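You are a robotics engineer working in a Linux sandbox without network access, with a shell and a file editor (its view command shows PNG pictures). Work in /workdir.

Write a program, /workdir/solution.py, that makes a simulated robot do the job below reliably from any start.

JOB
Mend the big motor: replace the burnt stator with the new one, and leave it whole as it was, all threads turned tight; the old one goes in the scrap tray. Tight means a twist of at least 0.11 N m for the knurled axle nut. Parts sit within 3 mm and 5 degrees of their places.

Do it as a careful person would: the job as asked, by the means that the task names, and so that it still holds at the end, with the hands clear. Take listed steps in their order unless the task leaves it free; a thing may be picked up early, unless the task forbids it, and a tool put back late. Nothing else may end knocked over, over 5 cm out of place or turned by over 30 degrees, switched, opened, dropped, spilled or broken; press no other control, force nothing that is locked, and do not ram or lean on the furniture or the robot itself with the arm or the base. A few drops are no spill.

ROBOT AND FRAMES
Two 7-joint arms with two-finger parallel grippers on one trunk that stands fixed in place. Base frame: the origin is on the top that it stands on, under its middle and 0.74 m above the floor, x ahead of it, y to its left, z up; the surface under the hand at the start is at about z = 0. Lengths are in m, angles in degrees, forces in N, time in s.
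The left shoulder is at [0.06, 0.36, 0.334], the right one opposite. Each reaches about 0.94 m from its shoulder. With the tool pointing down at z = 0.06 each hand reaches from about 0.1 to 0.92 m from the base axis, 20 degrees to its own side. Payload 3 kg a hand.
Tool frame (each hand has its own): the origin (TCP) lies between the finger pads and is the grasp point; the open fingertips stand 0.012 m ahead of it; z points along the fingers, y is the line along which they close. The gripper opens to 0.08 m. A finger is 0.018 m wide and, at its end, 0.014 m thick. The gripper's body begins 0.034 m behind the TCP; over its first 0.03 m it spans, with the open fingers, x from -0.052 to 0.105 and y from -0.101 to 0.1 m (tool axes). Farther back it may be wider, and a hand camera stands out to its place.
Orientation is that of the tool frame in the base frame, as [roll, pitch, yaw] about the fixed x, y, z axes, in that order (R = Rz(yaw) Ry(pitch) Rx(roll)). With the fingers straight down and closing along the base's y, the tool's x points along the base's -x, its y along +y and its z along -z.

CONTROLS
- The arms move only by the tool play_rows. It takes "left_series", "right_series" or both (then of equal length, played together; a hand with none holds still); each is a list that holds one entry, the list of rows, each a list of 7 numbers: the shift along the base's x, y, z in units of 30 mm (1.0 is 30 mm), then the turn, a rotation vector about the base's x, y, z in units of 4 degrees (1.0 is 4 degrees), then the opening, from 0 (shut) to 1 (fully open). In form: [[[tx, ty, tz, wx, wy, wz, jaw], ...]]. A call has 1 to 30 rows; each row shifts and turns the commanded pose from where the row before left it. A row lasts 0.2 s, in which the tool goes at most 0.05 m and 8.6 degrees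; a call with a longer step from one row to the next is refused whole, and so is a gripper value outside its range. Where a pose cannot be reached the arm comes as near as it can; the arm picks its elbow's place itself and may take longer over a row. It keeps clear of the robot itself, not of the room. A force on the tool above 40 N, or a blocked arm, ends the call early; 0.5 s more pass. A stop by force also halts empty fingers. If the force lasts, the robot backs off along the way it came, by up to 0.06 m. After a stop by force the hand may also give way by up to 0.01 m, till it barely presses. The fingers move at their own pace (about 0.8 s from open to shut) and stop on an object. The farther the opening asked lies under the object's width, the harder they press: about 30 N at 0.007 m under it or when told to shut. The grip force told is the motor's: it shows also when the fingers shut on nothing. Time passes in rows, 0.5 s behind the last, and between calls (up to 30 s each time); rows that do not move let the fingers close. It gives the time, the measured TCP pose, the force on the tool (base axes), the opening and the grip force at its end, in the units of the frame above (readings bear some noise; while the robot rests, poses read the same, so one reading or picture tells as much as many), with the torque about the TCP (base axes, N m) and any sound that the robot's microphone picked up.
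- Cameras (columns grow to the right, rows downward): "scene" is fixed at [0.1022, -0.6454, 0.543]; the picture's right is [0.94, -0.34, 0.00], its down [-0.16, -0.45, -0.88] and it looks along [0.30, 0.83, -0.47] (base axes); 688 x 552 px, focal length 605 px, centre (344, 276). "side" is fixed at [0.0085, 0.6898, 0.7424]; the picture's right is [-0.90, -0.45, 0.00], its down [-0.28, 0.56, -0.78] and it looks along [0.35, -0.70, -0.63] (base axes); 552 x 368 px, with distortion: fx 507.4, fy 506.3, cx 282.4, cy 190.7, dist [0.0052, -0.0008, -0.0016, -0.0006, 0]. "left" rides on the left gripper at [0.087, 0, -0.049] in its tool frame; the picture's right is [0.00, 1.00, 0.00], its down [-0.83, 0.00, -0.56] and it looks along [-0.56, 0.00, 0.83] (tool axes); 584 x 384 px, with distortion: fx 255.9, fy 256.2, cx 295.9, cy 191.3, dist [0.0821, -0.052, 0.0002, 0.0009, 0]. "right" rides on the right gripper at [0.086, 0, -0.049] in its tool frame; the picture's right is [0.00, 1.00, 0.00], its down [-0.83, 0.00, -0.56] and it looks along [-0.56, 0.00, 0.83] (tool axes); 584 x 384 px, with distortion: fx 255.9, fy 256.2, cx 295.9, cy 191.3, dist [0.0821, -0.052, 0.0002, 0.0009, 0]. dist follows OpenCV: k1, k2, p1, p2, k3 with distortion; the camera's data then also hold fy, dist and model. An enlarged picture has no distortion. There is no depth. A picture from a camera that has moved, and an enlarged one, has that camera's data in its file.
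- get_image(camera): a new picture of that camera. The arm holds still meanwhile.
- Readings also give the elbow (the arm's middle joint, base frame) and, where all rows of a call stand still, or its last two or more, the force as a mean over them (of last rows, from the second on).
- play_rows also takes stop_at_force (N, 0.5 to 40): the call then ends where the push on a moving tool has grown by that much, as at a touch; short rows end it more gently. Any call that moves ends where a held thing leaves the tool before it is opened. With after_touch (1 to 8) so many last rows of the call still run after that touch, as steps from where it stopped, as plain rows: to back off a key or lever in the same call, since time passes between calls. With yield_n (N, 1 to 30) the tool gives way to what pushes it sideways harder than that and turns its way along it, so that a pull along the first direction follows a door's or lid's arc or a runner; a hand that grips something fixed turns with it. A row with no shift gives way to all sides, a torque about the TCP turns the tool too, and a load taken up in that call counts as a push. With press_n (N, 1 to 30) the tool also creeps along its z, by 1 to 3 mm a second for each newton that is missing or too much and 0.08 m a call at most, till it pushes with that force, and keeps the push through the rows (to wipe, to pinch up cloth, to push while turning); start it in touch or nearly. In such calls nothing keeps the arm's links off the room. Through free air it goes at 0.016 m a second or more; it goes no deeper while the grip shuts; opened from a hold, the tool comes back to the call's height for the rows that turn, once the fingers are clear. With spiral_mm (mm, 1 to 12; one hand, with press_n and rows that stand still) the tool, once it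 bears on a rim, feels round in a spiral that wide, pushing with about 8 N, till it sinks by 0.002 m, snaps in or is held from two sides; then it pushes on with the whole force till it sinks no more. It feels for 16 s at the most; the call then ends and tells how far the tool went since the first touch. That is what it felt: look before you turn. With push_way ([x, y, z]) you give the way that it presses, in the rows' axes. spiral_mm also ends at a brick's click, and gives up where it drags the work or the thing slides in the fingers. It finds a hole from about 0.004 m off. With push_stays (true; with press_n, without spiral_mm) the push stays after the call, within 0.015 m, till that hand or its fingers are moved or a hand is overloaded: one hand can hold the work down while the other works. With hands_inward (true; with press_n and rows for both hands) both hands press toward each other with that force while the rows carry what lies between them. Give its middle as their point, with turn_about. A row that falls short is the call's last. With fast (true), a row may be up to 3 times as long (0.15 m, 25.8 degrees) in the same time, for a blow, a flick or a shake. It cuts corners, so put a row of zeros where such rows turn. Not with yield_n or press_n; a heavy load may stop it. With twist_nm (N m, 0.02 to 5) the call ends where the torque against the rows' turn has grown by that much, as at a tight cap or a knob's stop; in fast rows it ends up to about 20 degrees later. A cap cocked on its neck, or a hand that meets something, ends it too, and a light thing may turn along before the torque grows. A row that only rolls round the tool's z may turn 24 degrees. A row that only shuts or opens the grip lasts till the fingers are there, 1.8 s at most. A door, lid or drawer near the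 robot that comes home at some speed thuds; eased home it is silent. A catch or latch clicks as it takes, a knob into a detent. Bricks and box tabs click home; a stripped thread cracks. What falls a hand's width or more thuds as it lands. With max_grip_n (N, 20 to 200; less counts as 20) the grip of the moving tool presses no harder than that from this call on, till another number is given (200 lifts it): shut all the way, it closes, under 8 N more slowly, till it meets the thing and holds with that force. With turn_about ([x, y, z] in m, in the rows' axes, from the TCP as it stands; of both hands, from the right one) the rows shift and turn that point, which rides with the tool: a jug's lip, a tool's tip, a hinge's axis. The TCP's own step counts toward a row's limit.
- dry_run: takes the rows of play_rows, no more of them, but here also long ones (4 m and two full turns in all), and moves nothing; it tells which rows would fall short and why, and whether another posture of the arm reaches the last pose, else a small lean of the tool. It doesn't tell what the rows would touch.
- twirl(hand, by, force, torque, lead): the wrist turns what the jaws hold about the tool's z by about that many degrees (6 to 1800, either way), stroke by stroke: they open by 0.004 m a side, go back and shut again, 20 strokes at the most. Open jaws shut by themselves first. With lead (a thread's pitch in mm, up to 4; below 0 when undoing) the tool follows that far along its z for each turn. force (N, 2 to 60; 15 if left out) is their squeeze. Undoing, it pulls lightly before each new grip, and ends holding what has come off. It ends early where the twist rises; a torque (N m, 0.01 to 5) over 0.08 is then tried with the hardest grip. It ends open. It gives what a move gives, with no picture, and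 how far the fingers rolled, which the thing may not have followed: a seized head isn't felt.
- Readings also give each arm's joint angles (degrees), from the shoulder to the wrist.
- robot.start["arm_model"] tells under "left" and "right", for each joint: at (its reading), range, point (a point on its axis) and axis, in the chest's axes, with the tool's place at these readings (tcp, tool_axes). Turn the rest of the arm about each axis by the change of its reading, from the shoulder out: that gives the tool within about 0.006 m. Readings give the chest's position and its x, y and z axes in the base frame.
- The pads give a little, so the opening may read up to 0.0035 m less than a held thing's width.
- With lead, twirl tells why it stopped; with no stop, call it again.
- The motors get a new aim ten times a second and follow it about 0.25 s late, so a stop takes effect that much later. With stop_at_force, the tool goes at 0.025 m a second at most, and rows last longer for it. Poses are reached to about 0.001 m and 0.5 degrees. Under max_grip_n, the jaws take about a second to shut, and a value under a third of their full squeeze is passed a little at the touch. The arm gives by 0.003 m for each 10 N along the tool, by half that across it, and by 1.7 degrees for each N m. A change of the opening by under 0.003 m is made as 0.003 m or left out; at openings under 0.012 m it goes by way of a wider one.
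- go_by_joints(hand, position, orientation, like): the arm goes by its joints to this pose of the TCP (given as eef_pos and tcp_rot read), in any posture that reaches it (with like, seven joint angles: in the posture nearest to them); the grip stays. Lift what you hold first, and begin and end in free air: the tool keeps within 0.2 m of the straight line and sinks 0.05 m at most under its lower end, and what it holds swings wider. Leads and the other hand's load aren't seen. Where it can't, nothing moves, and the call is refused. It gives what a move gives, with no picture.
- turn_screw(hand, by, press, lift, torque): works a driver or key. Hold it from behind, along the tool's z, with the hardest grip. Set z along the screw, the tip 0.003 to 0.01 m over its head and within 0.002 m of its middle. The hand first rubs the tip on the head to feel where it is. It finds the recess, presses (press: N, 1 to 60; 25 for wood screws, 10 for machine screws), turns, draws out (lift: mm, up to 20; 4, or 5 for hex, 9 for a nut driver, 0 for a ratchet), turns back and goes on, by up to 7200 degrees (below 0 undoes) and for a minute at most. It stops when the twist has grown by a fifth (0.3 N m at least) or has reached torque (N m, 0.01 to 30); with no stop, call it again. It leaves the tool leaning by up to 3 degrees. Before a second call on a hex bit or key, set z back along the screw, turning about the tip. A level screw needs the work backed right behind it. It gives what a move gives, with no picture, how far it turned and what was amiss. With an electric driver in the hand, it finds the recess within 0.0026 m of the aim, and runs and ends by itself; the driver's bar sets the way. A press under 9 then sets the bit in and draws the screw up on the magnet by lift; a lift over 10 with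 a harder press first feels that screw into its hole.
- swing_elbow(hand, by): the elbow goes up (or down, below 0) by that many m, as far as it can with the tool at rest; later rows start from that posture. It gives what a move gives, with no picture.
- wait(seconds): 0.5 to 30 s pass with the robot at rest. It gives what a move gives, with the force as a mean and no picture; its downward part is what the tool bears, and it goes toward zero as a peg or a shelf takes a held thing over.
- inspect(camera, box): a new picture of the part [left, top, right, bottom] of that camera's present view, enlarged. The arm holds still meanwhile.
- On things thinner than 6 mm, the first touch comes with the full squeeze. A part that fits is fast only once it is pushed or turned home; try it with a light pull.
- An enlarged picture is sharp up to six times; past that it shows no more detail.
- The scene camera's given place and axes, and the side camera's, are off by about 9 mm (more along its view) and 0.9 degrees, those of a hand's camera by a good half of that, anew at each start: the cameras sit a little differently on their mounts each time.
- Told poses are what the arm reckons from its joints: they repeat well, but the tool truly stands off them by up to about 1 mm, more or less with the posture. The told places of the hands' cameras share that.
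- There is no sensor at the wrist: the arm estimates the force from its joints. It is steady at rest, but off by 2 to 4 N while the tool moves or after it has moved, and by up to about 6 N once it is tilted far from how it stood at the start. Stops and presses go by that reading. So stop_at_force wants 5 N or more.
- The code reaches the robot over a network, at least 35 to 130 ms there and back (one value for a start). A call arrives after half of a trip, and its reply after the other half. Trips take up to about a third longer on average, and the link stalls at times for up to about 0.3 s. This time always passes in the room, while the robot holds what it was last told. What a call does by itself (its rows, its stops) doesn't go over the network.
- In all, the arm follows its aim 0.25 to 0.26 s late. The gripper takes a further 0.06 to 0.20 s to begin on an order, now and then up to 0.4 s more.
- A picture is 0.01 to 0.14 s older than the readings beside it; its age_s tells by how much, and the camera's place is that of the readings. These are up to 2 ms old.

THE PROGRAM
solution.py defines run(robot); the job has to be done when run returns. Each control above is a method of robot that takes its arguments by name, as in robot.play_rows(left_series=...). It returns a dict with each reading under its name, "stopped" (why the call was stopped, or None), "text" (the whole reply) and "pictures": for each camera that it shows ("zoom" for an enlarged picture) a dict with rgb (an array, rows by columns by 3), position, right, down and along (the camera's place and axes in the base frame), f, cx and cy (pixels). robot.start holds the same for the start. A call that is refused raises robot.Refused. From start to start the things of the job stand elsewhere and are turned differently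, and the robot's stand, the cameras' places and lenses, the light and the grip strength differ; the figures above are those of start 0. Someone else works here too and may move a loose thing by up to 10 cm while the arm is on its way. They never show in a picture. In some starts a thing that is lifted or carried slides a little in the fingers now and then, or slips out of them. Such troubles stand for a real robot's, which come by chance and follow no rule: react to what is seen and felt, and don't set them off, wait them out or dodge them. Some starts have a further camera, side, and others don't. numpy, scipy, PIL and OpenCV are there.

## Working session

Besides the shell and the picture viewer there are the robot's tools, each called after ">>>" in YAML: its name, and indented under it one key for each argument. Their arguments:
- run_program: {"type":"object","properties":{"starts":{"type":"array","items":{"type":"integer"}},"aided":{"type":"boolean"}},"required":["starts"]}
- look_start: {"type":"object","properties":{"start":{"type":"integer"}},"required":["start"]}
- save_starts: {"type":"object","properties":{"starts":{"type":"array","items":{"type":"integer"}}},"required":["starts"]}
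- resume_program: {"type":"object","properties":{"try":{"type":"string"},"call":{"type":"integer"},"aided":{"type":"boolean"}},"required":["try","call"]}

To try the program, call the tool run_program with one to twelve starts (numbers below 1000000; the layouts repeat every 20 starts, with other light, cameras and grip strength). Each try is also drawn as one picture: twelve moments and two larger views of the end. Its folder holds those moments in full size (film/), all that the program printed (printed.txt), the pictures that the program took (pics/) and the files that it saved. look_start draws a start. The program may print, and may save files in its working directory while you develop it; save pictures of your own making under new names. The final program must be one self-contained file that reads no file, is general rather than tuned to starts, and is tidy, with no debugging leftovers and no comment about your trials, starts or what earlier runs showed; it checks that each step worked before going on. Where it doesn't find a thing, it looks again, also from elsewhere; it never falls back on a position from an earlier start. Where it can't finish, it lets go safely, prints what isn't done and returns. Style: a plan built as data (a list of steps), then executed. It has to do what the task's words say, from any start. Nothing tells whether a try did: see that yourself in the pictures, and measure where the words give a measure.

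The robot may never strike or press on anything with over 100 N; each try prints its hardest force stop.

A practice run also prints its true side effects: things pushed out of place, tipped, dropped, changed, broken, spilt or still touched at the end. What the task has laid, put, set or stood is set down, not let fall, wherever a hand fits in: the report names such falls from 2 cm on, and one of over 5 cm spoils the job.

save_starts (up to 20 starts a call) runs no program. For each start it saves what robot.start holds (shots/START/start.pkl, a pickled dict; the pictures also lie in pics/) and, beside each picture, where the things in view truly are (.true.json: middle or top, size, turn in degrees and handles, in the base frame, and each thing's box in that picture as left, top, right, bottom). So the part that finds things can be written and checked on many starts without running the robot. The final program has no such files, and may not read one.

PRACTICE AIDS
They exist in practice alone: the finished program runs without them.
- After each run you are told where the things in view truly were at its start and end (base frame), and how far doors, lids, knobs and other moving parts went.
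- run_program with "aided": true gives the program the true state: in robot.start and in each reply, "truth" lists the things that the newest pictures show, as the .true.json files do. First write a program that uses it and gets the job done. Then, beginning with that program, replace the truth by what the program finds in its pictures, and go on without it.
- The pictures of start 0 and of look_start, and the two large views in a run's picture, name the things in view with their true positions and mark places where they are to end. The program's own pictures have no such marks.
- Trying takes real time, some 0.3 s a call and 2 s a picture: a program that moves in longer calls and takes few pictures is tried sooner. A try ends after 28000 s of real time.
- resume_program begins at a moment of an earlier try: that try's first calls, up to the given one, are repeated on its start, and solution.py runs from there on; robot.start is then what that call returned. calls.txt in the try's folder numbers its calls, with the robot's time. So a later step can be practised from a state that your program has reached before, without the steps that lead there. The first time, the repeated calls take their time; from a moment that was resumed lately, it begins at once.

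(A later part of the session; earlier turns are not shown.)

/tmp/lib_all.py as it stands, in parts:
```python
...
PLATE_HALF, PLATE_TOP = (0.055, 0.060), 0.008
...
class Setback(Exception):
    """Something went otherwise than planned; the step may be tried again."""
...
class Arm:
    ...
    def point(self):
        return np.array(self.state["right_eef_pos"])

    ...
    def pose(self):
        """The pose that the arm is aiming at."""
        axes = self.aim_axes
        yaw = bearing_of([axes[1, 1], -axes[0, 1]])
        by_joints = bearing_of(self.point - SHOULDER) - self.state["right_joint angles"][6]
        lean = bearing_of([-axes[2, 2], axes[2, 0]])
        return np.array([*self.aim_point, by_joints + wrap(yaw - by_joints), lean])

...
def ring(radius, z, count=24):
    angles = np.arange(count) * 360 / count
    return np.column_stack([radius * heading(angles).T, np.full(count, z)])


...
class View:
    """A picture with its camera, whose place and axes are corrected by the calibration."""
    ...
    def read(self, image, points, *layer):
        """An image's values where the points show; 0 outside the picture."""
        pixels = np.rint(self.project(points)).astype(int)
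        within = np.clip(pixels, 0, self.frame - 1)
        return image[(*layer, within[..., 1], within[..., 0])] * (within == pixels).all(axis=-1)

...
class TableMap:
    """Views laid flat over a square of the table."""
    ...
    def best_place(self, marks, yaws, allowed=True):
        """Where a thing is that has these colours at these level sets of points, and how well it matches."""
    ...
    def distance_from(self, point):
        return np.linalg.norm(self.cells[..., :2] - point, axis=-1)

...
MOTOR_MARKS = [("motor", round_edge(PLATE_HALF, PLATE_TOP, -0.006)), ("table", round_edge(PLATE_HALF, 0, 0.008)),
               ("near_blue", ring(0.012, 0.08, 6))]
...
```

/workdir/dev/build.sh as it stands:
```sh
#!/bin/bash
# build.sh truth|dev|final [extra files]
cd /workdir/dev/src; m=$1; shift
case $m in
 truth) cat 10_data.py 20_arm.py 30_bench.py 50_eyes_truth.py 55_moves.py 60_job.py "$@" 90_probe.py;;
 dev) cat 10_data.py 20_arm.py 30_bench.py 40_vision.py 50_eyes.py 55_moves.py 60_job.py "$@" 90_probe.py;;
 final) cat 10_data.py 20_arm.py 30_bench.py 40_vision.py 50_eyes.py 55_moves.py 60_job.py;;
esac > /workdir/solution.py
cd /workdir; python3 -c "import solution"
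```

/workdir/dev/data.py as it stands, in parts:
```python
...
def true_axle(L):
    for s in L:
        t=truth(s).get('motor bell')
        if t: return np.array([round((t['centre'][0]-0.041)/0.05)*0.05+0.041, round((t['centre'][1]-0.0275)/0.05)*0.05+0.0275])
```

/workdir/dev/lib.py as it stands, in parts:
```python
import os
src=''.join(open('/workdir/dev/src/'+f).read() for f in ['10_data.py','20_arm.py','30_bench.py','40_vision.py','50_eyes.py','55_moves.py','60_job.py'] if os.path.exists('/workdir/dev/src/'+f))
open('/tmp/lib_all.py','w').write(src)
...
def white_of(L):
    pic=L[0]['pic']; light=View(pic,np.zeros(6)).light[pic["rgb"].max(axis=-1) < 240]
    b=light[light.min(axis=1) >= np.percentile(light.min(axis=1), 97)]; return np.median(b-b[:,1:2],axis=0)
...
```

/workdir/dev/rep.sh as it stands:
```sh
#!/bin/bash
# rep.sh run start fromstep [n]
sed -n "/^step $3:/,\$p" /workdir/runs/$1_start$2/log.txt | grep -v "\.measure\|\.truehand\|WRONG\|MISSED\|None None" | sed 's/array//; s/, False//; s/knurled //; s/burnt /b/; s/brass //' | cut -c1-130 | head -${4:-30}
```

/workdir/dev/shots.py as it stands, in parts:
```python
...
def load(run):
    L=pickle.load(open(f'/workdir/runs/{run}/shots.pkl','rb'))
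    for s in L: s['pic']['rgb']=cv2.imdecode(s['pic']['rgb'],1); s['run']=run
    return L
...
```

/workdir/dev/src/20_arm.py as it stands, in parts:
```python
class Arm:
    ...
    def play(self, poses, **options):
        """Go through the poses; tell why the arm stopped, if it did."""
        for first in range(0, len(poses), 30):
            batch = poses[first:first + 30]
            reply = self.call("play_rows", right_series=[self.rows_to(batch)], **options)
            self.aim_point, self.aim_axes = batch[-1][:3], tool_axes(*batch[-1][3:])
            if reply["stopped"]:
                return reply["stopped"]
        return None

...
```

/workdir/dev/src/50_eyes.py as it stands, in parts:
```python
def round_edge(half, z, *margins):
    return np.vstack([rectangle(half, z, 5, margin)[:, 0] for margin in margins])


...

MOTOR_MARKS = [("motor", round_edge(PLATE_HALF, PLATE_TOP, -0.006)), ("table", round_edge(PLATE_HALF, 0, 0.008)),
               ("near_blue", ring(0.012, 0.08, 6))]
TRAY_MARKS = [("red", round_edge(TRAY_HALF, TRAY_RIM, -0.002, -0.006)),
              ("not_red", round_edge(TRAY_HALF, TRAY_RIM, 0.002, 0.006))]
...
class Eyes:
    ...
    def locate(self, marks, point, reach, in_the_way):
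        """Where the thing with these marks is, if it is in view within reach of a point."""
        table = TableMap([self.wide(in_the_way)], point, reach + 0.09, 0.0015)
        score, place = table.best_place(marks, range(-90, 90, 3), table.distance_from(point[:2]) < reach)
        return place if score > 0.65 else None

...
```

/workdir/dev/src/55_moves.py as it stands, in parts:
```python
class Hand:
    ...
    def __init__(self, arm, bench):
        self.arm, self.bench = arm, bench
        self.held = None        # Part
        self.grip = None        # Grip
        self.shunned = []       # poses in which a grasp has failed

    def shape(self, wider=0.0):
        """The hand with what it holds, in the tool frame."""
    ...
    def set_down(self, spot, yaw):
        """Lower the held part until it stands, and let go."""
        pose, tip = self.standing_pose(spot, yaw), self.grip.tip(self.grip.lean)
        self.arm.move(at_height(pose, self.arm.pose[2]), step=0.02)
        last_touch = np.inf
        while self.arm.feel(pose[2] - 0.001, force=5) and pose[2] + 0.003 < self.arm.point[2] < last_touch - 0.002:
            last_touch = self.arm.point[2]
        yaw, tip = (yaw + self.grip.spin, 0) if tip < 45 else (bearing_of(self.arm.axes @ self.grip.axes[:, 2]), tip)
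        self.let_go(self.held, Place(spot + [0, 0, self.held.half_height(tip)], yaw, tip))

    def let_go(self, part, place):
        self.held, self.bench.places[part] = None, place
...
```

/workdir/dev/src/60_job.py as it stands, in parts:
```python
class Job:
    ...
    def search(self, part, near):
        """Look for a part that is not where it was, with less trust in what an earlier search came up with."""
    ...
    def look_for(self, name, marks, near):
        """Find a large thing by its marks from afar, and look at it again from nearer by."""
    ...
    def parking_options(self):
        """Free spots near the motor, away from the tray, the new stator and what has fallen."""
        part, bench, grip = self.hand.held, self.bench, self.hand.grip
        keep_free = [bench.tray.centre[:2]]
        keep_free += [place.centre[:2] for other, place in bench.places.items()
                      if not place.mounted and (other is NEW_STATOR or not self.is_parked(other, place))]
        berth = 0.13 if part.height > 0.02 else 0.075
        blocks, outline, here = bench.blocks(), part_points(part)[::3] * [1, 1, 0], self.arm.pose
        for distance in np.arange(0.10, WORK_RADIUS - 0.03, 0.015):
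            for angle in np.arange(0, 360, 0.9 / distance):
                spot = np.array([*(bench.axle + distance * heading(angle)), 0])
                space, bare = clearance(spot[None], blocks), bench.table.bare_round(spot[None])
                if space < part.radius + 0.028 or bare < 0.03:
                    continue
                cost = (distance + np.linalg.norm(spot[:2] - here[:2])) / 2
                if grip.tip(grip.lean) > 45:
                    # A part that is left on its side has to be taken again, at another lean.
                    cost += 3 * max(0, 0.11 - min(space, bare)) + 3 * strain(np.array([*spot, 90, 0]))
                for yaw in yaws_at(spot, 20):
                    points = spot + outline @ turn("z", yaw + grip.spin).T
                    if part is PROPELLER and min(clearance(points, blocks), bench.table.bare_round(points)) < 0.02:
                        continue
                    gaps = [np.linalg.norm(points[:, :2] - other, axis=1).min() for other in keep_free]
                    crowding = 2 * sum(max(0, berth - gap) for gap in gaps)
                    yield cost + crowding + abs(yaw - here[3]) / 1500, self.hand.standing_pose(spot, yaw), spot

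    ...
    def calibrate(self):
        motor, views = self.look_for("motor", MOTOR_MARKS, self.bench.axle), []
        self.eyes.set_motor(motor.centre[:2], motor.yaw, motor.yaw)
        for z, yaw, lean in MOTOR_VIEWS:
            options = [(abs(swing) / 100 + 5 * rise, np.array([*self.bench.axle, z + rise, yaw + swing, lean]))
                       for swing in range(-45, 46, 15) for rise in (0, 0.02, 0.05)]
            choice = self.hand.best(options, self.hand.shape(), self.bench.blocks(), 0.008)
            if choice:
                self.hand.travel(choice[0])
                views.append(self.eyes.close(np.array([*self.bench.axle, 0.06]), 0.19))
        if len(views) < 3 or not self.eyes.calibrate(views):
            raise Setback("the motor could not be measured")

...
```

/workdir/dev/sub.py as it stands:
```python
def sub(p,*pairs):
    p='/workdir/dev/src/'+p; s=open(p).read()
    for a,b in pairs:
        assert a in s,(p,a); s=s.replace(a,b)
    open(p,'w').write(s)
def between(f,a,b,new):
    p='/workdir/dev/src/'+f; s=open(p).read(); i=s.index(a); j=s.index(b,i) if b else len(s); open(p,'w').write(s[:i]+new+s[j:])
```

View /tmp/m.png

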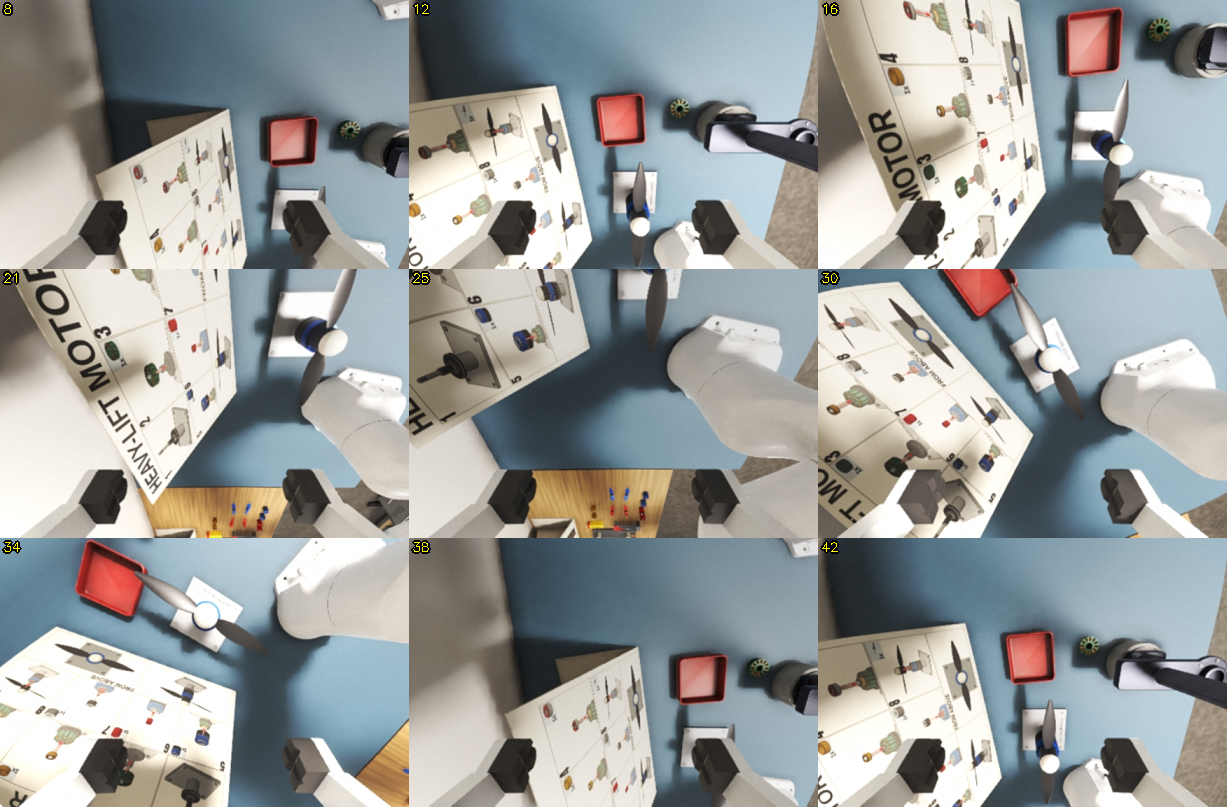

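```bash
cd /workdir/dev; cat > t_loc.py <<'E'
from t_show import *
import glob,os
rows=[]
for d in sorted(glob.glob('../runs/0[34][0-8]_start*'))[::-1]:
    r=os.path.basename(d)
    if r[:3] not in ('033','037','038','040') or not os.path.exists(d+'/shots.pkl'): continue
    L=load(r); white=white_of(L)
    try: ax=true_axle(L)
    except Exception: continue
    for s in [s for s in L if s['path'][2]=='locate' and 'calibrate' in s['path']][:2]:
        v=View(s['pic'],np.zeros(6),white); v.frame[1]=275
        T=TableMap([v],ax,0.23,0.0015); out=[]
        for marks in (MOTOR_MARKS,MOTOR_MARKS[:2]):
            sc,p=T.best_place(marks,range(-90,90,3),T.distance_from(ax)<0.14); out+=[sc,1000*np.linalg.norm(p.centre[:2]-ax)]
        out.append(T.best_place(MOTOR_MARKS[:2],range(-90,90,3),(T.distance_from(ax)<0.14)&(T.distance_from(ax)>0.05))[0])
        rows.append(out)
        if out[0]<0.72 or out[2]<0.75 or out[3]>15: print(r,s['n'],np.round(out,2))
print(len(rows)); print(np.percentile(rows,[0,5,50,95,100],axis=0).round(2))
E
timeout 550 python3 t_loc.py
```

```text
040_start86 34 [0.32 2.24 0.92 2.24 0.68]
040_start86 38 [  0.37   2.83   0.5  108.34   0.5 ]
040_start80 34 [  0.32 139.8    0.92   7.38   0.68]
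040_start80 38 [  0.39  15.53   0.56 102.74   0.56]
040_start78 34 [  0.36 139.35   0.92   5.66   0.66]
040_start78 38 [ 0.61 59.84  0.68  6.52  0.57]
040_start76 34 [  0.36 139.77   0.92   1.41   0.67]
040_start75 34 [  0.33 138.94   0.92   6.4    0.67]
040_start75 38 [ 0.66 60.55  0.68  9.82  0.61]
040_start74 34 [0.32 5.52 0.92 5.52 0.68]
040_start74 38 [  0.37 104.03   0.43 108.53   0.43]
040_start73 34 [  0.37 139.36   0.92   6.4    0.68]
040_start73 38 [0.43 8.06 0.68 3.2  0.64]
040_start72 34 [  0.37 134.39   0.92   7.02   0.68]
040_start72 38 [  0.38 110.97   0.49   9.43   0.46]
040_start71 34 [  0.37 134.39   0.92   1.12   0.66]
040_start71 38 [ 0.42 11.7   0.65 11.7   0.63]
040_start70 34 [  0.37 136.77   0.92   7.83   0.71]
040_start70 38 [ 0.65 60.63  0.71 62.39  0.71]
038_start66 34 [0.32 5.85 0.92 5.85 0.69]
038_start66 38 [  0.35 139.     0.41 138.2    0.41]
038_start54 34 [0.32 5.52 0.92 5.52 0.67]
038_start54 38 [  0.37 102.12   0.44 102.12   0.44]
037_start66 34 [0.32 5.85 0.92 5.85 0.69]
037_start66 38 [  0.35 139.     0.41 139.73   0.41]
037_start63 34 [  0.37 134.95   0.92   5.52   0.68]
037_start63 38 [ 0.56 54.51  0.67  4.95  0.61]
037_start61 34 [  0.33 138.68   0.92   4.3    0.68]
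037_start41 34 [  0.34 139.84   0.92   2.83   0.68]
033_start60 34 [  0.32 139.8    0.92   8.02   0.68]
033_start60 38 [ 0.39 84.57  0.55 11.18  0.53]
033_start58 34 [  0.34 139.8    0.92   6.1    0.66]
033_start58 38 [ 0.65 59.54  0.68  6.1   0.6 ]
033_start56 34 [  0.36 139.84   0.92   2.55   0.68]
033_start55 34 [  0.36 136.01   0.92   4.72   0.67]
033_start55 38 [ 0.64 57.64  0.68  4.47  0.61]
033_start53 34 [  0.37 130.74   0.92   1.41   0.68]
033_start53 38 [ 0.65 57.5   0.68  6.1   0.63]
033_start52 34 [  0.37 139.69   0.92   5.1    0.69]
033_start52 38 [ 0.39 14.01  0.55 14.01  0.51]
033_start51 34 [  0.38 135.77   0.92   6.58   0.68]
033_start51 38 [ 0.69 57.72  0.69 24.41  0.67]
033_start50 34 [  0.37 139.36   0.92   4.3    0.72]
033_start50 38 [ 0.42  6.52  0.69 70.02  0.69]
74
[[  0.32   1.41   0.41   1.12   0.41]
 [  0.32   2.24   0.47   1.41   0.45]
 [  0.59   9.03   0.92   6.1    0.67]
 [  0.93 139.8    0.92 104.7    0.7 ]
 [  0.93 139.84   0.92 139.73   0.72]]
```

```bash
cd /workdir/dev; for f in ../runs/03[3-8]_start*/log.txt; do sed -n '/^step 4:/,$p' $f | grep "\.locate" | awk '{printf "%.2f\n",$2}'; done | sort -n | awk '{a[NR]=$1} END{print NR; for(i=1;i<=14;i++) printf "%s ",a[i]; print a[int(NR/2)]}'; python3 - <<'E'
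from sub import *
sub('50_eyes.py',
('''MOTOR_MARKS = [("motor", round_edge(PLATE_HALF, PLATE_TOP, -0.006)), ("table", round_edge(PLATE_HALF, 0, 0.008)),
               ("near_blue", ring(0.012, 0.08, 6))]
''','''PLATE_MARKS = [("motor", round_edge(PLATE_HALF, PLATE_TOP, -0.006)), ("table", round_edge(PLATE_HALF, 0, 0.008))]
MOTOR_MARKS = [*PLATE_MARKS, ("near_blue", ring(0.012, 0.08, 6))]   # the bell shows only from the side
'''))
E
```

```text
170
0.89 0.90 0.90 0.90 0.90 0.90 0.90 0.90 0.90 0.90 0.91 0.91 0.91 0.91 0.93
```

```bash
cd /workdir/dev; python3 - <<'E'
from sub import *
sub('50_eyes.py',('return place if score > 0.65 else None','return place if score > 0.78 else None'))
sub('60_job.py',('self.look_for("motor", MOTOR_MARKS,','self.look_for("motor", PLATE_MARKS,'),
('''        keep_free = [bench.tray.centre[:2]]
''','''        keep_free = [bench.tray.centre[:2], *self.hand.bumps.values()]
'''))
sub('55_moves.py',
('''        self.shunned = []       # poses in which a grasp has failed
''','''        self.shunned = []       # poses in which a grasp has failed
        self.bumps = {}         # Part -> where it met something unseen as it was set down
'''),
('''        """Lower the held part until it stands, and let go."""''','''        """Lower the held part until it stands, and let go; the first time that it stands too high, keep it."""'''),
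('''            last_touch = self.arm.point[2]
''','''            last_touch = self.arm.point[2]
        if self.arm.point[2] > pose[2] + 0.004 and self.held not in self.bumps:
            self.bumps[self.held] = spot[:2]
            raise Setback("something lies where it was to stand")
'''))
E
./build.sh dev; cat > t_steps.py <<'E'
import sys,glob,re,collections,numpy as np
C=collections.defaultdict(list)
for d in sorted(sum((glob.glob(f'../runs/{r}_start*') for r in sys.argv[1:]),[])):
    c=collections.Counter()
    for l in open(d+'/trace.txt'):
        w=l.split()
        if w[1]=='dry_run': c['dry' if len(w)==2 else 'dry_fail']+=1
        elif 't=' in w[1]:
            m=re.search(r'(\w+(<\w+)+)',l); 
            if m and 'stopped' in l: c['stop '+m.group(1).split('<')[2]]+=1
            if 'press<' in l: c['spiral']+=1
    c['search']=open(d+'/log.txt').read().count('looking for'); c['nohand']=len(re.findall(r'in_hand .* None',open(d+'/log.txt').read()))
    print(d[8:],dict(c))
E
python3 t_steps.py 040; grep -h "feel<set_down" ../runs/040*/trace.txt | grep -c stopped;  grep -h "feel<set_down" ../runs/040*/trace.txt | wc -l
```

```text
040_start70 {'dry': 111, 'stop set_down': 7, 'stop slide_down': 7, 'spiral': 1, 'stop push_home': 1, 'search': 1, 'nohand': 0}
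040_start71 {'dry': 109, 'stop set_down': 6, 'stop slide_down': 3, 'stop push_home': 1, 'search': 1, 'nohand': 0}
040_start72 {'dry': 117, 'stop set_down': 6, 'stop slide_down': 4, 'spiral': 1, 'stop push_home': 1, 'search': 2, 'nohand': 0}
040_start73 {'dry': 109, 'stop set_down': 5, 'stop slide_down': 7, 'spiral': 1, 'stop push_home': 1, 'search': 1, 'nohand': 0}
040_start74 {'dry': 103, 'stop set_down': 9, 'dry_fail': 750, 'search': 2, 'nohand': 0}
040_start75 {'dry': 109, 'stop set_down': 6, 'stop slide_down': 6, 'spiral': 1, 'stop push_home': 1, 'search': 1, 'nohand': 0}
040_start76 {'dry': 107, 'stop set_down': 6, 'stop slide_down': 12, 'spiral': 5, 'stop push_home': 1, 'search': 1, 'nohand': 0}
040_start77 {'dry': 109, 'dry_fail': 11, 'stop set_down': 5, 'stop slide_down': 4, 'spiral': 1, 'stop push_home': 1, 'search': 2, 'nohand': 0}
040_start78 {'dry': 109, 'stop set_down': 5, 'stop slide_down': 5, 'stop push_home': 1, 'search': 1, 'nohand': 0}
040_start79 {'dry': 103, 'stop set_down': 5, 'stop slide_down': 4, 'spiral': 1, 'stop push_home': 1, 'search': 1, 'nohand': 0}
040_start80 {'dry': 115, 'stop set_down': 5, 'stop slide_down': 5, 'spiral': 1, 'stop push_home': 1, 'search': 2, 'nohand': 0}
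040_start86 {'dry': 26, 'search': 0, 'nohand': 0}
65
80
```

```bash
cd /workdir/dev; for s in 70 71 72 73 75 76 77 78 79 80; do grep "feel<set_down" ../runs/040_start$s/trace.txt | sed 's/.*p=\[[^,]*, [^,]*, \([^]]*\)\].*/\1/' | tr '\n' ' '; echo; done; grep "slide_down" ../runs/040_start76/trace.txt | sed 's/r=\[[^]]*\] //; s/q=\[[^]]*\]//; s/play_rows //; s/Mz.*g=[0-9.]*//' | cut -c1-200; grep "calibrate" ../runs/040_start76/log.txt | tail -1
```

```text
0.022 0.0132 0.0192 0.0343 0.0148 0.0133 0.0251 
0.0218 0.0136 0.0187 0.0348 0.0147 0.0132 0.0253 
0.0217 0.0134 0.0193 0.0345 0.0134 0.0145 0.0249 
0.0217 0.0137 0.0191 0.0356 0.0142 0.0151 0.0263 
0.0213 0.0143 0.0189 0.0354 0.0142 0.0151 0.025 
0.0222 0.0144 0.0191 0.0347 0.0146 0.0135 0.0257 
0.0215 0.0138 0.0194 0.0343 0.0146 0.0143 0.0251 
0.0215 0.014 0.0192 0.0347 0.014 0.0142 0.0257 
0.0219 0.0139 0.0193 0.0339 0.0135 0.0146 0.0253 
0.0213 0.0143 0.0187 0.0348 0.0142 0.0149 0.0253 
 257 t= 477.2 play<feel<slide_down<mount                   p=[0.2918, 0.0792, 0.091] F=[-1.4, -2.3, 3.1]   stopped in row 14 (right hand): the force on the tool changed by as much as was asked; the co
 258 t= 480.9 stand<press<slide_down<mount                 p=[0.2911, 0.0795, 0.0699] F=[-0.7, -4.5, 2.3]   stopped in row 5 (right hand): it sank and bears again, or is held from two sides; the comma
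 259 t= 481.7 play<feel<slide_down<mount                   p=[0.2911, 0.0795, 0.0699] F=[-0.6, -4.3, 2.6]    
 280 t= 506.0 play<feel<slide_down<mount                   p=[0.2917, 0.078, 0.0831] F=[0.0, -2.5, -0.4]   stopped in row 15 (right hand): the force on the tool changed by as much as was asked; the co
 281 t= 512.7 stand<press<slide_down<mount                 p=[0.2905, 0.0772, 0.0757] F=[-1.2, -1.7, 1.1]   stopped in row 5 (right hand): it sank and bears again, or is held from two sides; the comma
 282 t= 513.5 play<feel<slide_down<mount                   p=[0.2905, 0.0773, 0.0757] F=[-1.3, -2.3, 1.2]    
 303 t= 537.2 play<feel<slide_down<mount                   p=[0.2927, 0.0788, 0.1224] F=[0.3, -4.0, 0.5]   stopped in row 5 (right hand): the force on the tool changed by as much as was asked; the com
 304 t= 542.8 stand<press<slide_down<mount                 p=[0.2911, 0.0802, 0.0861] F=[0.7, -2.1, 0.0]   stopped in row 5 (right hand): it sank and bears again, or is held from two sides; the comman
 305 t= 543.6 play<feel<slide_down<mount                   p=[0.2909, 0.0801, 0.0861] F=[0.7, -2.4, -0.2]    
 326 t= 567.6 play<feel<slide_down<mount                   p=[0.2914, 0.0783, 0.1096] F=[1.3, -1.8, -0.4]   stopped in row 13 (right hand): the force on the tool changed by as much as was asked; the c
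 327 t= 576.1 stand<press<slide_down<mount                 p=[0.2908, 0.0774, 0.083] F=[-0.4, -3.5, 0.8]   stopped in row 5 (right hand): it sank and bears again, or is held from two sides; the comman
 328 t= 576.9 play<feel<slide_down<mount                   p=[0.2905, 0.0777, 0.083] F=[-0.5, -3.8, 0.6]    
 349 t= 598.8 play<feel<slide_down<mount                   p=[0.2912, 0.0781, 0.1244] F=[0.3, -1.8, -0.4]   stopped in row 5 (right hand): the force on the tool changed by as much as was asked; the co
 350 t= 602.5 stand<press<slide_down<mount                 p=[0.2913, 0.0787, 0.1028] F=[1.4, -2.5, 2.1]   stopped in row 5 (right hand): it sank and bears again, or is held from two sides; the comman
 351 t= 603.3 play<feel<slide_down<mount                   p=[0.2913, 0.0788, 0.1029] F=[1.8, -2.4, 1.4]    
 372 t= 625.6 play<feel<slide_down<mount                   p=[0.2908, 0.0781, 0.1202] F=[-2.9, -2.4, 2.3]   stopped in row 6 (right hand): the force on the tool changed by as much as was asked; the co
 407 t= 833.0 play<feel<slide_down<mount                   p=[0.2917, 0.0784, 0.107] F=[-1.2, -2.5, 3.5]   stopped in row 11 (right hand): the force on the tool changed by as much as was asked; the co
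  .calibrate 6 0.7598484848484849 [  0.292    0.0779 180.2158   0.1321  -0.0029  -0.0014  -0.003   -0.0045   0.0019   0.0083] 0.76 0.75 0.24 0.45 0.44 0.76
```

>>> run_program:
  starts: [74,86,81,82,83,84,85,87,88,89,94,97]
  aided: true

```text
start 74: the program ran to its end; ended at 1271 s after 451 calls; force stops 0; side effects: none; picture: runs/041_start74/film.png
truly, at the start (base frame, m): new stator middle [0.186, 0.064, 0.007], turned -61.0 degrees; motor bell middle [0.191, 0.228, 0.07], turned -90.0 degrees; large black propeller middle [0.191, 0.227, 0.108], turned -90.0 degrees; lift scrap top [0.237, -0.051, 0.004], turned -107.0 degrees; motor leaflet middle [0.412, 0.321, 0.133], turned -76.0 degrees
truly, at the end (base frame, m): new stator middle [0.191, 0.227, 0.056], turned -120.0 degrees; motor bell middle [0.191, 0.227, 0.07], turned -88.0 degrees; large black propeller middle [0.191, 0.227, 0.108], turned -90.0 degrees; burnt stator middle [0.237, -0.052, 0.011], turned -108.0 degrees; lift scrap top [0.237, -0.051, 0.004], turned -107.0 degrees; scrap tray middle [0.237, -0.051, 0.014], turned -107.0 degrees; motor leaflet middle [0.412, 0.321, 0.133], turned -76.0 degrees; main board middle [0.226, -0.343, 0.019], turned -2.0 degrees
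17 red spacer: the fingers shut to 0.0000 m
calls 451, pictures 79, real 452 s, cpu 31 s

start 86: the program ran to its end; ended at 907 s after 488 calls; force stops 1, the hardest at 40 N; side effects: none; picture: runs/041_start86/film.png
truly, at the start (base frame, m): new stator middle [0.098, -0.04, 0.007], turned -47.0 degrees; motor bell middle [0.191, 0.178, 0.07], turned -90.0 degrees; large black propeller middle [0.191, 0.178, 0.108], turned -90.0 degrees; lift scrap top [0.225, -0.014, 0.004], turned -84.0 degrees; motor leaflet middle [0.432, 0.133, 0.133], turned -81.0 degrees
truly, at the end (base frame, m): new stator middle [0.191, 0.177, 0.056], turned -30.0 degrees; motor bell middle [0.191, 0.178, 0.07], turned -93.0 degrees; large black propeller middle [0.191, 0.178, 0.108], turned -90.0 degrees; burnt stator middle [0.226, -0.015, 0.011], turned -122.0 degrees; lift scrap top [0.225, -0.014, 0.004], turned -84.0 degrees; scrap tray middle [0.225, -0.014, 0.014], turned -84.0 degrees; motor leaflet middle [0.432, 0.133, 0.133], turned -81.0 degrees
calls 488, pictures 80, real 415 s, cpu 50 s

start 81: the program ran to its end; ended at 852 s after 427 calls; force stops 0; side effects: none; picture: runs/041_start81/film.png
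truly, at the start (base frame, m): new stator middle [0.31, -0.095, 0.007], turned 17.0 degrees; motor bell middle [0.291, 0.078, 0.07], turned -90.0 degrees; large black propeller middle [0.291, 0.077, 0.108], turned -90.0 degrees; lift scrap top [0.173, -0.12, 0.004], turned -106.0 degrees; motor leaflet middle [0.59, -0.021, 0.133], turned -95.0 degrees
truly, at the end (base frame, m): new stator middle [0.291, 0.078, 0.056], turned 30.0 degrees; motor bell middle [0.291, 0.077, 0.07], turned -29.0 degrees; large black propeller middle [0.291, 0.077, 0.108], turned -90.0 degrees; burnt stator middle [0.172, -0.12, 0.011], turned -105.0 degrees; lift scrap top [0.173, -0.12, 0.004], turned -106.0 degrees; scrap tray middle [0.173, -0.12, 0.014], turned -106.0 degrees; motor leaflet middle [0.59, -0.021, 0.133], turned -95.0 degrees
calls 427, pictures 74, real 358 s, cpu 31 s

start 82: the program ran to its end; ended at 883 s after 434 calls; force stops 0; side effects: none; picture: runs/041_start82/film.png
truly, at the start (base frame, m): new stator middle [0.273, 0.089, 0.007], turned -86.0 degrees; motor bell middle [0.291, 0.228, 0.07], turned -90.0 degrees; large black propeller middle [0.291, 0.227, 0.108], turned -90.0 degrees; lift scrap top [0.368, 0.02, 0.004], turned -90.0 degrees; motor leaflet middle [0.491, 0.321, 0.133], turned -99.0 degrees; scrap tray middle [0.368, 0.02, 0.014], turned -90.0 degrees
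truly, at the end (base frame, m): new stator middle [0.291, 0.227, 0.056], turned 60.0 degrees; motor bell middle [0.291, 0.227, 0.07], turned -91.0 degrees; large black propeller middle [0.291, 0.227, 0.108], turned -90.0 degrees; burnt stator middle [0.369, 0.019, 0.011], turned 71.0 degrees; lift scrap top [0.368, 0.02, 0.004], turned -90.0 degrees; scrap tray middle [0.368, 0.02, 0.014], turned -90.0 degrees; motor leaflet middle [0.491, 0.321, 0.133], turned -99.0 degrees
calls 434, pictures 74, real 369 s, cpu 30 s

start 83: the program ran to its end; ended at 886 s after 463 calls; force stops 0; side effects: none; picture: runs/041_start83/film.png
truly, at the start (base frame, m): new stator middle [0.183, -0.047, 0.007], turned -156.0 degrees; motor bell middle [0.241, 0.128, 0.07], turned -90.0 degrees; large black propeller middle [0.241, 0.127, 0.108], turned -90.0 degrees; lift scrap top [0.17, -0.157, 0.004], turned -78.0 degrees; motor leaflet middle [0.539, 0.212, 0.133], turned -96.0 degrees
truly, at the end (base frame, m): new stator middle [0.241, 0.127, 0.056], turned -150.0 degrees; motor bell middle [0.241, 0.127, 0.07], turned -89.0 degrees; large black propeller middle [0.241, 0.127, 0.108], turned -90.0 degrees; burnt stator middle [0.172, -0.157, 0.011], turned -148.0 degrees; lift scrap top [0.17, -0.157, 0.004], turned -78.0 degrees; scrap tray middle [0.17, -0.157, 0.014], turned -78.0 degrees; main board middle [0.276, -0.443, 0.019], turned -2.0 degrees
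calls 463, pictures 82, real 387 s, cpu 37 s

start 84: the program ran to its end; ended at 839 s after 425 calls; force stops 0; side effects: none; picture: runs/041_start84/film.png
truly, at the start (base frame, m): new stator middle [0.374, 0.043, 0.007], turned 27.0 degrees; motor bell middle [0.291, 0.178, 0.07], turned -90.0 degrees; large black propeller middle [0.291, 0.177, 0.108], turned -90.0 degrees; lift scrap top [0.19, 0.036, 0.004], turned 67.0 degrees; motor leaflet middle [0.575, 0.272, 0.133], turned -97.0 degrees
truly, at the end (base frame, m): new stator middle [0.291, 0.177, 0.056], turned 0.0 degrees; motor bell middle [0.292, 0.178, 0.07], turned -1.0 degrees; large black propeller middle [0.292, 0.178, 0.108], turned -90.0 degrees; burnt stator middle [0.192, 0.036, 0.011], turned -114.0 degrees; lift scrap top [0.19, 0.036, 0.004], turned 67.0 degrees; scrap tray middle [0.19, 0.036, 0.014], turned 67.0 degrees; motor leaflet middle [0.575, 0.272, 0.133], turned -97.0 degrees
calls 425, pictures 75, real 366 s, cpu 33 s

start 85: the program ran to its end; ended at 889 s after 443 calls; force stops 0; side effects: none; picture: runs/041_start85/film.png
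truly, at the start (base frame, m): new stator middle [0.27, 0.046, 0.007], turned -170.0 degrees; motor bell middle [0.291, 0.178, 0.07], turned -90.0 degrees; large black propeller middle [0.291, 0.178, 0.108], turned -90.0 degrees; lift scrap top [0.254, -0.089, 0.004], turned -124.0 degrees; motor leaflet middle [0.494, 0.169, 0.133], turned -95.0 degrees
truly, at the end (base frame, m): new stator middle [0.291, 0.178, 0.056], turned 90.0 degrees; motor bell middle [0.29, 0.178, 0.07], turned -90.0 degrees; large black propeller middle [0.29, 0.178, 0.108], turned -90.0 degrees; burnt stator middle [0.253, -0.09, 0.011], turned -53.0 degrees; lift scrap top [0.254, -0.089, 0.004], turned -124.0 degrees; scrap tray middle [0.254, -0.089, 0.014], turned -124.0 degrees; motor leaflet middle [0.494, 0.169, 0.133], turned -95.0 degrees; main board middle [0.326, -0.392, 0.019], turned -2.0 degrees
calls 443, pictures 79, real 395 s, cpu 36 s

start 87: the program ran to its end; ended at 837 s after 431 calls; force stops 1, the hardest at 40 N; side effects: none; picture: runs/041_start87/film.png
truly, at the start (base frame, m): new stator middle [0.246, 0.199, 0.007], turned -68.0 degrees; motor bell middle [0.291, 0.078, 0.07], turned -90.0 degrees; large black propeller middle [0.291, 0.077, 0.108], turned -90.0 degrees; lift scrap top [0.291, -0.17, 0.004], turned 78.0 degrees; motor leaflet middle [0.561, 0.057, 0.133], turned -110.0 degrees; scrap tray middle [0.291, -0.17, 0.014], turned 78.0 degrees
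truly, at the end (base frame, m): new stator middle [0.291, 0.077, 0.056], turned 0.0 degrees; motor bell middle [0.291, 0.077, 0.07], turned -89.0 degrees; large black propeller middle [0.291, 0.077, 0.108], turned -90.0 degrees; burnt stator middle [0.29, -0.168, 0.011], turned 168.0 degrees; lift scrap top [0.291, -0.17, 0.004], turned 78.0 degrees; scrap tray middle [0.291, -0.17, 0.014], turned 78.0 degrees; motor leaflet middle [0.561, 0.057, 0.133], turned -110.0 degrees; main board middle [0.326, -0.493, 0.019], turned -2.0 degrees
calls 431, pictures 74, real 365 s, cpu 32 s

start 88: the program ran to its end; ended at 993 s after 506 calls; force stops 0; side effects: none; picture: runs/041_start88/film.png
truly, at the start (base frame, m): new stator middle [0.214, 0.053, 0.007], turned 58.0 degrees; motor bell middle [0.241, 0.228, 0.07], turned -90.0 degrees; large black propeller middle [0.241, 0.227, 0.108], turned -90.0 degrees; lift scrap top [0.188, -0.075, 0.004], turned -75.0 degrees; motor leaflet middle [0.506, 0.09, 0.133], turned -107.0 degrees
truly, at the end (base frame, m): new stator middle [0.241, 0.228, 0.056], turned 30.0 degrees; motor bell middle [0.242, 0.227, 0.07], turned -151.0 degrees; large black propeller middle [0.242, 0.227, 0.108], turned -90.0 degrees; burnt stator middle [0.187, -0.075, 0.011], turned -80.0 degrees; lift scrap top [0.188, -0.075, 0.004], turned -75.0 degrees; scrap tray middle [0.188, -0.075, 0.014], turned -75.0 degrees; motor leaflet middle [0.506, 0.09, 0.133], turned -106.0 degrees; main board middle [0.276, -0.343, 0.019], turned -2.0 degrees
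9 bell: it slipped out of the fingers
9 bell: something lies where it was to stand
calls 506, pictures 86, real 494 s, cpu 96 s

start 89: the program ran to its end; ended at 824 s after 424 calls; force stops 0; side effects: none; picture: runs/041_start89/film.png
truly, at the start (base frame, m): new stator middle [0.133, 0.058, 0.007], turned 41.0 degrees; motor bell middle [0.241, 0.128, 0.07], turned -90.0 degrees; large black propeller middle [0.241, 0.127, 0.108], turned -90.0 degrees; lift scrap top [0.294, -0.111, 0.004], turned 75.0 degrees; motor leaflet middle [0.543, 0.171, 0.133], turned -85.0 degrees; scrap tray middle [0.294, -0.111, 0.014], turned 75.0 degrees
truly, at the end (base frame, m): new stator middle [0.241, 0.127, 0.056], turned 90.0 degrees; motor bell middle [0.241, 0.127, 0.07], turned -92.0 degrees; large black propeller middle [0.241, 0.127, 0.108], turned -90.0 degrees; burnt stator middle [0.294, -0.111, 0.011], turned -175.0 degrees; lift scrap top [0.294, -0.111, 0.004], turned 75.0 degrees; scrap tray middle [0.294, -0.111, 0.014], turned 75.0 degrees; motor leaflet middle [0.543, 0.171, 0.133], turned -85.0 degrees
calls 424, pictures 74, real 352 s, cpu 31 s

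start 94: the program ran to its end; ended at 1196 s after 447 calls; force stops 0; side effects: none; picture: runs/041_start94/film.png
truly, at the start (base frame, m): new stator middle [0.186, 0.064, 0.007], turned -61.0 degrees; motor bell middle [0.191, 0.228, 0.07], turned -90.0 degrees; large black propeller middle [0.191, 0.227, 0.108], turned -90.0 degrees; lift scrap top [0.237, -0.051, 0.004], turned -107.0 degrees; motor leaflet middle [0.412, 0.321, 0.133], turned -76.0 degrees; transmitter face shell middle [0.281, -0.482, 0.019], turned -88.0 degrees
truly, at the end (base frame, m): new stator middle [0.191, 0.227, 0.056], turned -120.0 degrees; motor bell middle [0.191, 0.228, 0.07], turned -60.0 degrees; large black propeller middle [0.191, 0.228, 0.108], turned -90.0 degrees; burnt stator middle [0.237, -0.052, 0.011], turned -128.0 degrees; lift scrap top [0.237, -0.051, 0.004], turned -107.0 degrees; scrap tray middle [0.237, -0.051, 0.014], turned -107.0 degrees; motor leaflet middle [0.412, 0.321, 0.133], turned -76.0 degrees; main board middle [0.226, -0.343, 0.019], turned -2.0 degrees
calls 447, pictures 74, real 435 s, cpu 27 s

start 97: the program ran to its end; ended at 853 s after 438 calls; force stops 0; side effects: none; picture: runs/041_start97/film.png
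truly, at the start (base frame, m): new stator middle [0.124, 0.126, 0.007], turned -16.0 degrees; motor bell middle [0.291, 0.278, 0.07], turned -90.0 degrees; large black propeller middle [0.291, 0.277, 0.108], turned -90.0 degrees; lift scrap top [0.234, 0.033, 0.004], turned 158.0 degrees; motor leaflet middle [0.595, 0.194, 0.133], turned -90.0 degrees; scrap tray middle [0.234, 0.033, 0.014], turned 158.0 degrees
truly, at the end (base frame, m): new stator middle [0.291, 0.278, 0.056], turned -30.0 degrees; motor bell middle [0.291, 0.277, 0.07], turned -119.0 degrees; large black propeller middle [0.291, 0.277, 0.108], turned -90.0 degrees; burnt stator middle [0.236, 0.033, 0.011], turned -1.0 degrees; lift scrap top [0.234, 0.033, 0.004], turned 158.0 degrees; scrap tray middle [0.234, 0.033, 0.014], turned 158.0 degrees; motor leaflet middle [0.595, 0.194, 0.133], turned -90.0 degrees
calls 438, pictures 74, real 358 s, cpu 30 s
```

```bash
cd /workdir/dev; for s in 86 87; do grep "push_home" ../runs/041_start$s/trace.txt | grep "feel<push\|stand<push" | sed 's/r=\[[^]]*\] //; s/q=\[[^]]*\]//; s/play_rows //; s/Mz.*g=[0-9.]*//' | cut -c1-230; done; ./rep.sh 041 88 9 14; grep -h "stand<push_home" ../runs/04[01]*/trace.txt | sed 's/.*p=\[[^,]*, [^,]*, \([^]]*\)\].*F=\[[^,]*, [^,]*, \([^]]*\)\].*/\1:\2/' | tr '\n' ' '; grep -h "nut bears" ../runs/04[01]*/log.txt | sort | uniq -c
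```

```text
 460 t= 875.0 play<feel<push_home<put_on                   p=[0.1916, 0.178, 0.1452] F=[-1.3, -1.7, -1.1]    
 461 t= 878.1 play<feel<push_home<put_on                   p=[0.1919, 0.1813, 0.1441] F=[-0.1, -0.5, 1.2]   stopped in row 13 (right hand): the force on the tool changed by as much as was asked; the commanded pose now  ['heard: sn
 473 t= 892.9 stand<push_home<put_on<attempt               p=[0.1911, 0.1772, 0.1069] F=[-0.9, -2.8, -7.0]    
 403 t= 806.4 play<feel<push_home<put_on                   p=[0.2909, 0.0783, 0.1453] F=[-1.7, 0.4, 0.7]    
 404 t= 809.2 play<feel<push_home<put_on                   p=[0.2929, 0.0812, 0.1439] F=[-1.0, -0.8, 1.4]   stopped in row 12 (right hand): the force on the tool changed by as much as was asked; the commanded pose now  ['heard: sn
 416 t= 824.1 stand<push_home<put_on<attempt               p=[0.2917, 0.0797, 0.107] F=[-1.8, -0.2, -7.0]    
step 9: take off the bell
  .place 156 bell (([0.2418, 0.2281, 0.07  ]), 0, 0, True) ([0.241, 0.227, 0.07], -90.0, 0)
  HEARD ['heard: thud'] call 164
  bell: it slipped out of the fingers
  looking for the bell
  .place 173 bell (([0.3209, 0.0411, 0.02  ]), -4, 180) ([0.321, 0.04, 0.02], 2.0, 180)
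  .place 178 bell (([0.3216, 0.0388, 0.02  ]), -3, 180) ([0.321, 0.04, 0.02], 2.0, 180)
  .place 183 bell None ([0.321, 0.04, 0.02], 2.0, 180)
  looking for the bell
  .place 189 bell (([0.3215, 0.0398, 0.02  ]), 0, 180) ([0.321, 0.04, 0.02], 2.0, 180)
  .place 194 bell (([0.3214, 0.0387, 0.02  ]), 1, 180) ([0.321, 0.04, 0.02], 2.0, 180)
  .place 210 bell (([0.3277, 0.0852, 0.025 ]), 41, 90) ([0.325, 0.085, 0.025], -48.0, 90)
  .place 215 bell (([0.3254, 0.0854, 0.025 ]), 41, 90) ([0.325, 0.085, 0.025], -48.0, 90)
  bell: something lies where it was to stand
0.107:-7.6 0.1064:-9.3 0.1068:-6.7 0.1065:-3.1 0.1062:-7.0 0.1066:-6.3 0.1067:-6.3 0.1065:-7.5 0.1068:-8.0 0.1068:-7.6 0.1069:-9.3 0.107:-6.0 0.1073:-8.2 0.1072:-4.8 0.1063:-8.2 0.1066:-7.0 0.1069:-7.0 0.107:-7.0 0.1062:-9.2 0.1065:-6.5 0.1066:-8.9 0.1063:-9.8      22   the nut bears a twist of 0.18 N m
```

View /workdir/runs/041_start88/film.png

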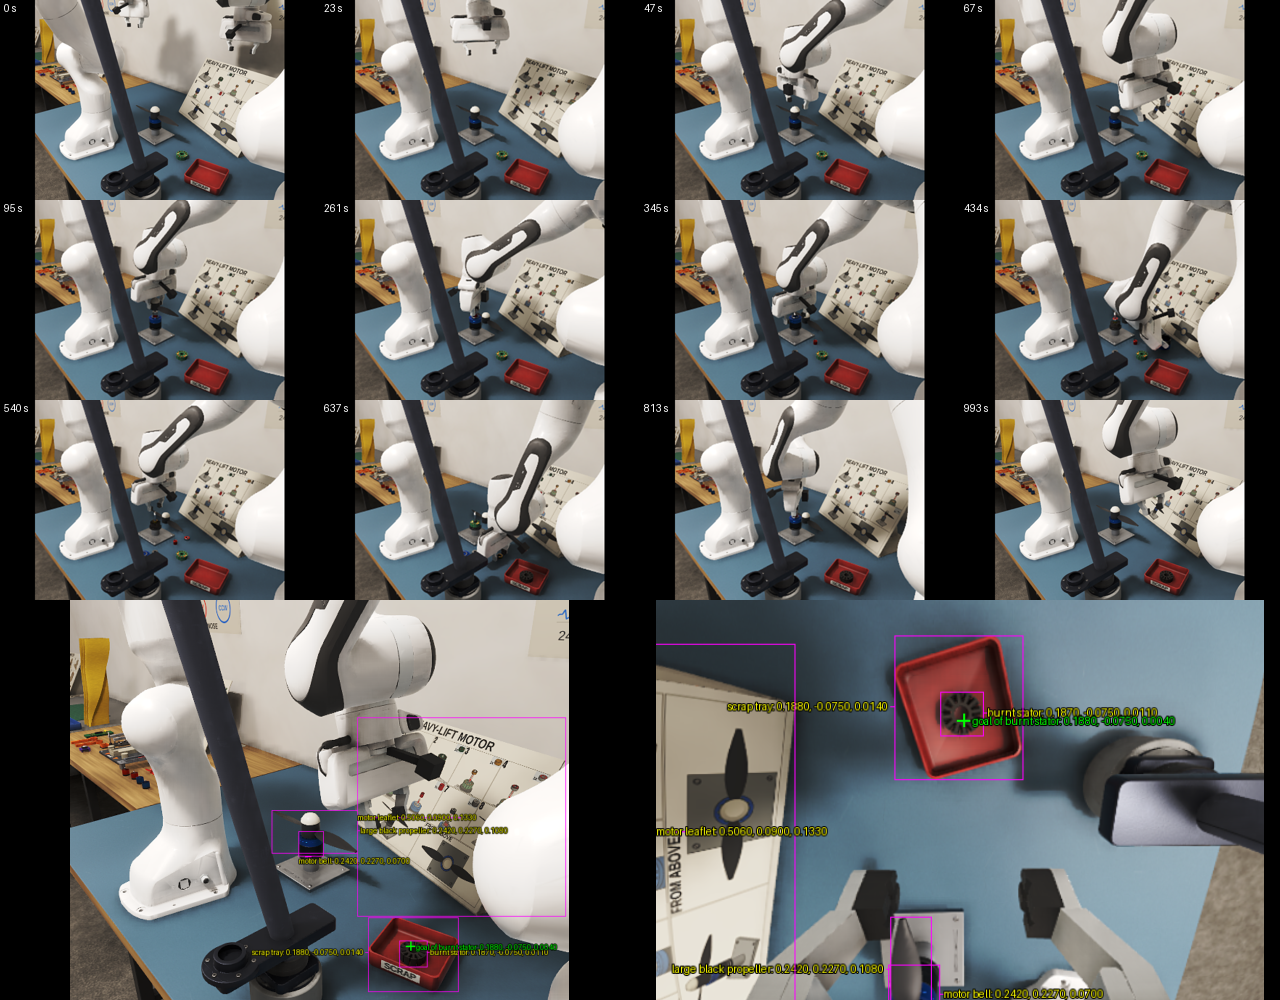

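```bash
cd /workdir/dev; rm -rf keep2; cp -r src keep2; ./build.sh final; cd ..; grep -n "#" solution.py | sed 's/^\([0-9]*\):.*# /\1 /' | cut -c1-125 | grep -v -- "----"; grep -n "print(" solution.py | cut -c1-140; grep -c "open(\|truth\|pickle" solution.py; md5sum solution.py
```

```text
25 height of its underside in the whole motor
26 height of the grasp point over its underside
27 lean of the hand that keeps the palm off the axle
28 turn after which it looks the same; 0 for a plain ring
29 its two ends look alike
76 one in each corner; its head looks like the nut's hole
80 mm
81 underside of the nut when it rests on its thread
82 N m
86 in the tool frame
87 its line of sight through the middle of what the fingers leave free
88 distances to look from
90 the job's things lie this near to the motor
91 z, yaw, lean
94 the hand passes over everything at this height
95 beyond these the camera or the palm would meet the table
97 the fingers open by this much to let go
154 90: on its side with its top toward yaw; 180: upside down
155 on the axle
156 how well it matched the picture
211 the opening while a part is carried
404 x, y
406 Place
407 Place of the middle of its foot, yaw toward its back
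408 TableMap
409 Part -> Place; a held or lost part has none
410 Part -> its turn in the whole motor
674 the end's colour, and a circle along which it has it
675 the side's colour, and a depth at which it has it
676 the circular edges of the end, the rim first
677 the circle through its 12 teeth (1) or holes (-1)
748 A shiny end may mirror a lamp or the table.
795 A bare outline or an odd tilt is easily mimicked, so then no stretch of edge may be missing.
853 the bell shows only from the side
859 of table that one view of a search spans
860 scores of a match that needs no second thought, and of the poorest that counts
877 of the camera's place and axes
878 the camera's colour cast
879 the camera's data, in the tool frame
1004 Its distance shows poorly, so it is taken to rest on what lies under it.
1034 Only one end of the nut takes the thread, so keep track of which is which.
1056 Its distance shows poorly, and it slides downward rather than sideways.
1074 Part
1075 Grip
1076 poses in which a grasp has failed
1077 Part -> where it met something unseen as it was set down
1288 the parts that are back on the motor for good
1289 where searches have ended
1290 the parts that were moved out of another's way
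1402 A part that is left on its side has to be taken again, at another lean.
1307:        print(f"  looking for the {part.name}")
1468:                print("  the nut spins without taking the thread, as it does when upside down")
1479:                print(f"  the nut bears a twist of {torque:.2f} N m")
1519:                print(f"  {part.name}: {setback}")
1598:            print(f"  room was made for the {part.name}")
1636:                print(f"  {setback}")
1653:                print(f"could not {step.replace('_', ' ')}: {trouble}")
1659:        print(f"step {number + 1}: {title}")
1663:            print(f"stopped: {trouble!r}")
1665:            print("not done: " + "; ".join(title for title, *_ in PLAN[number:]))
1667:    print("done: the motor is whole again with the new stator, and the burnt one is in the tray")
0
e2ecf42495d062d245205da980026758  solution.py
```

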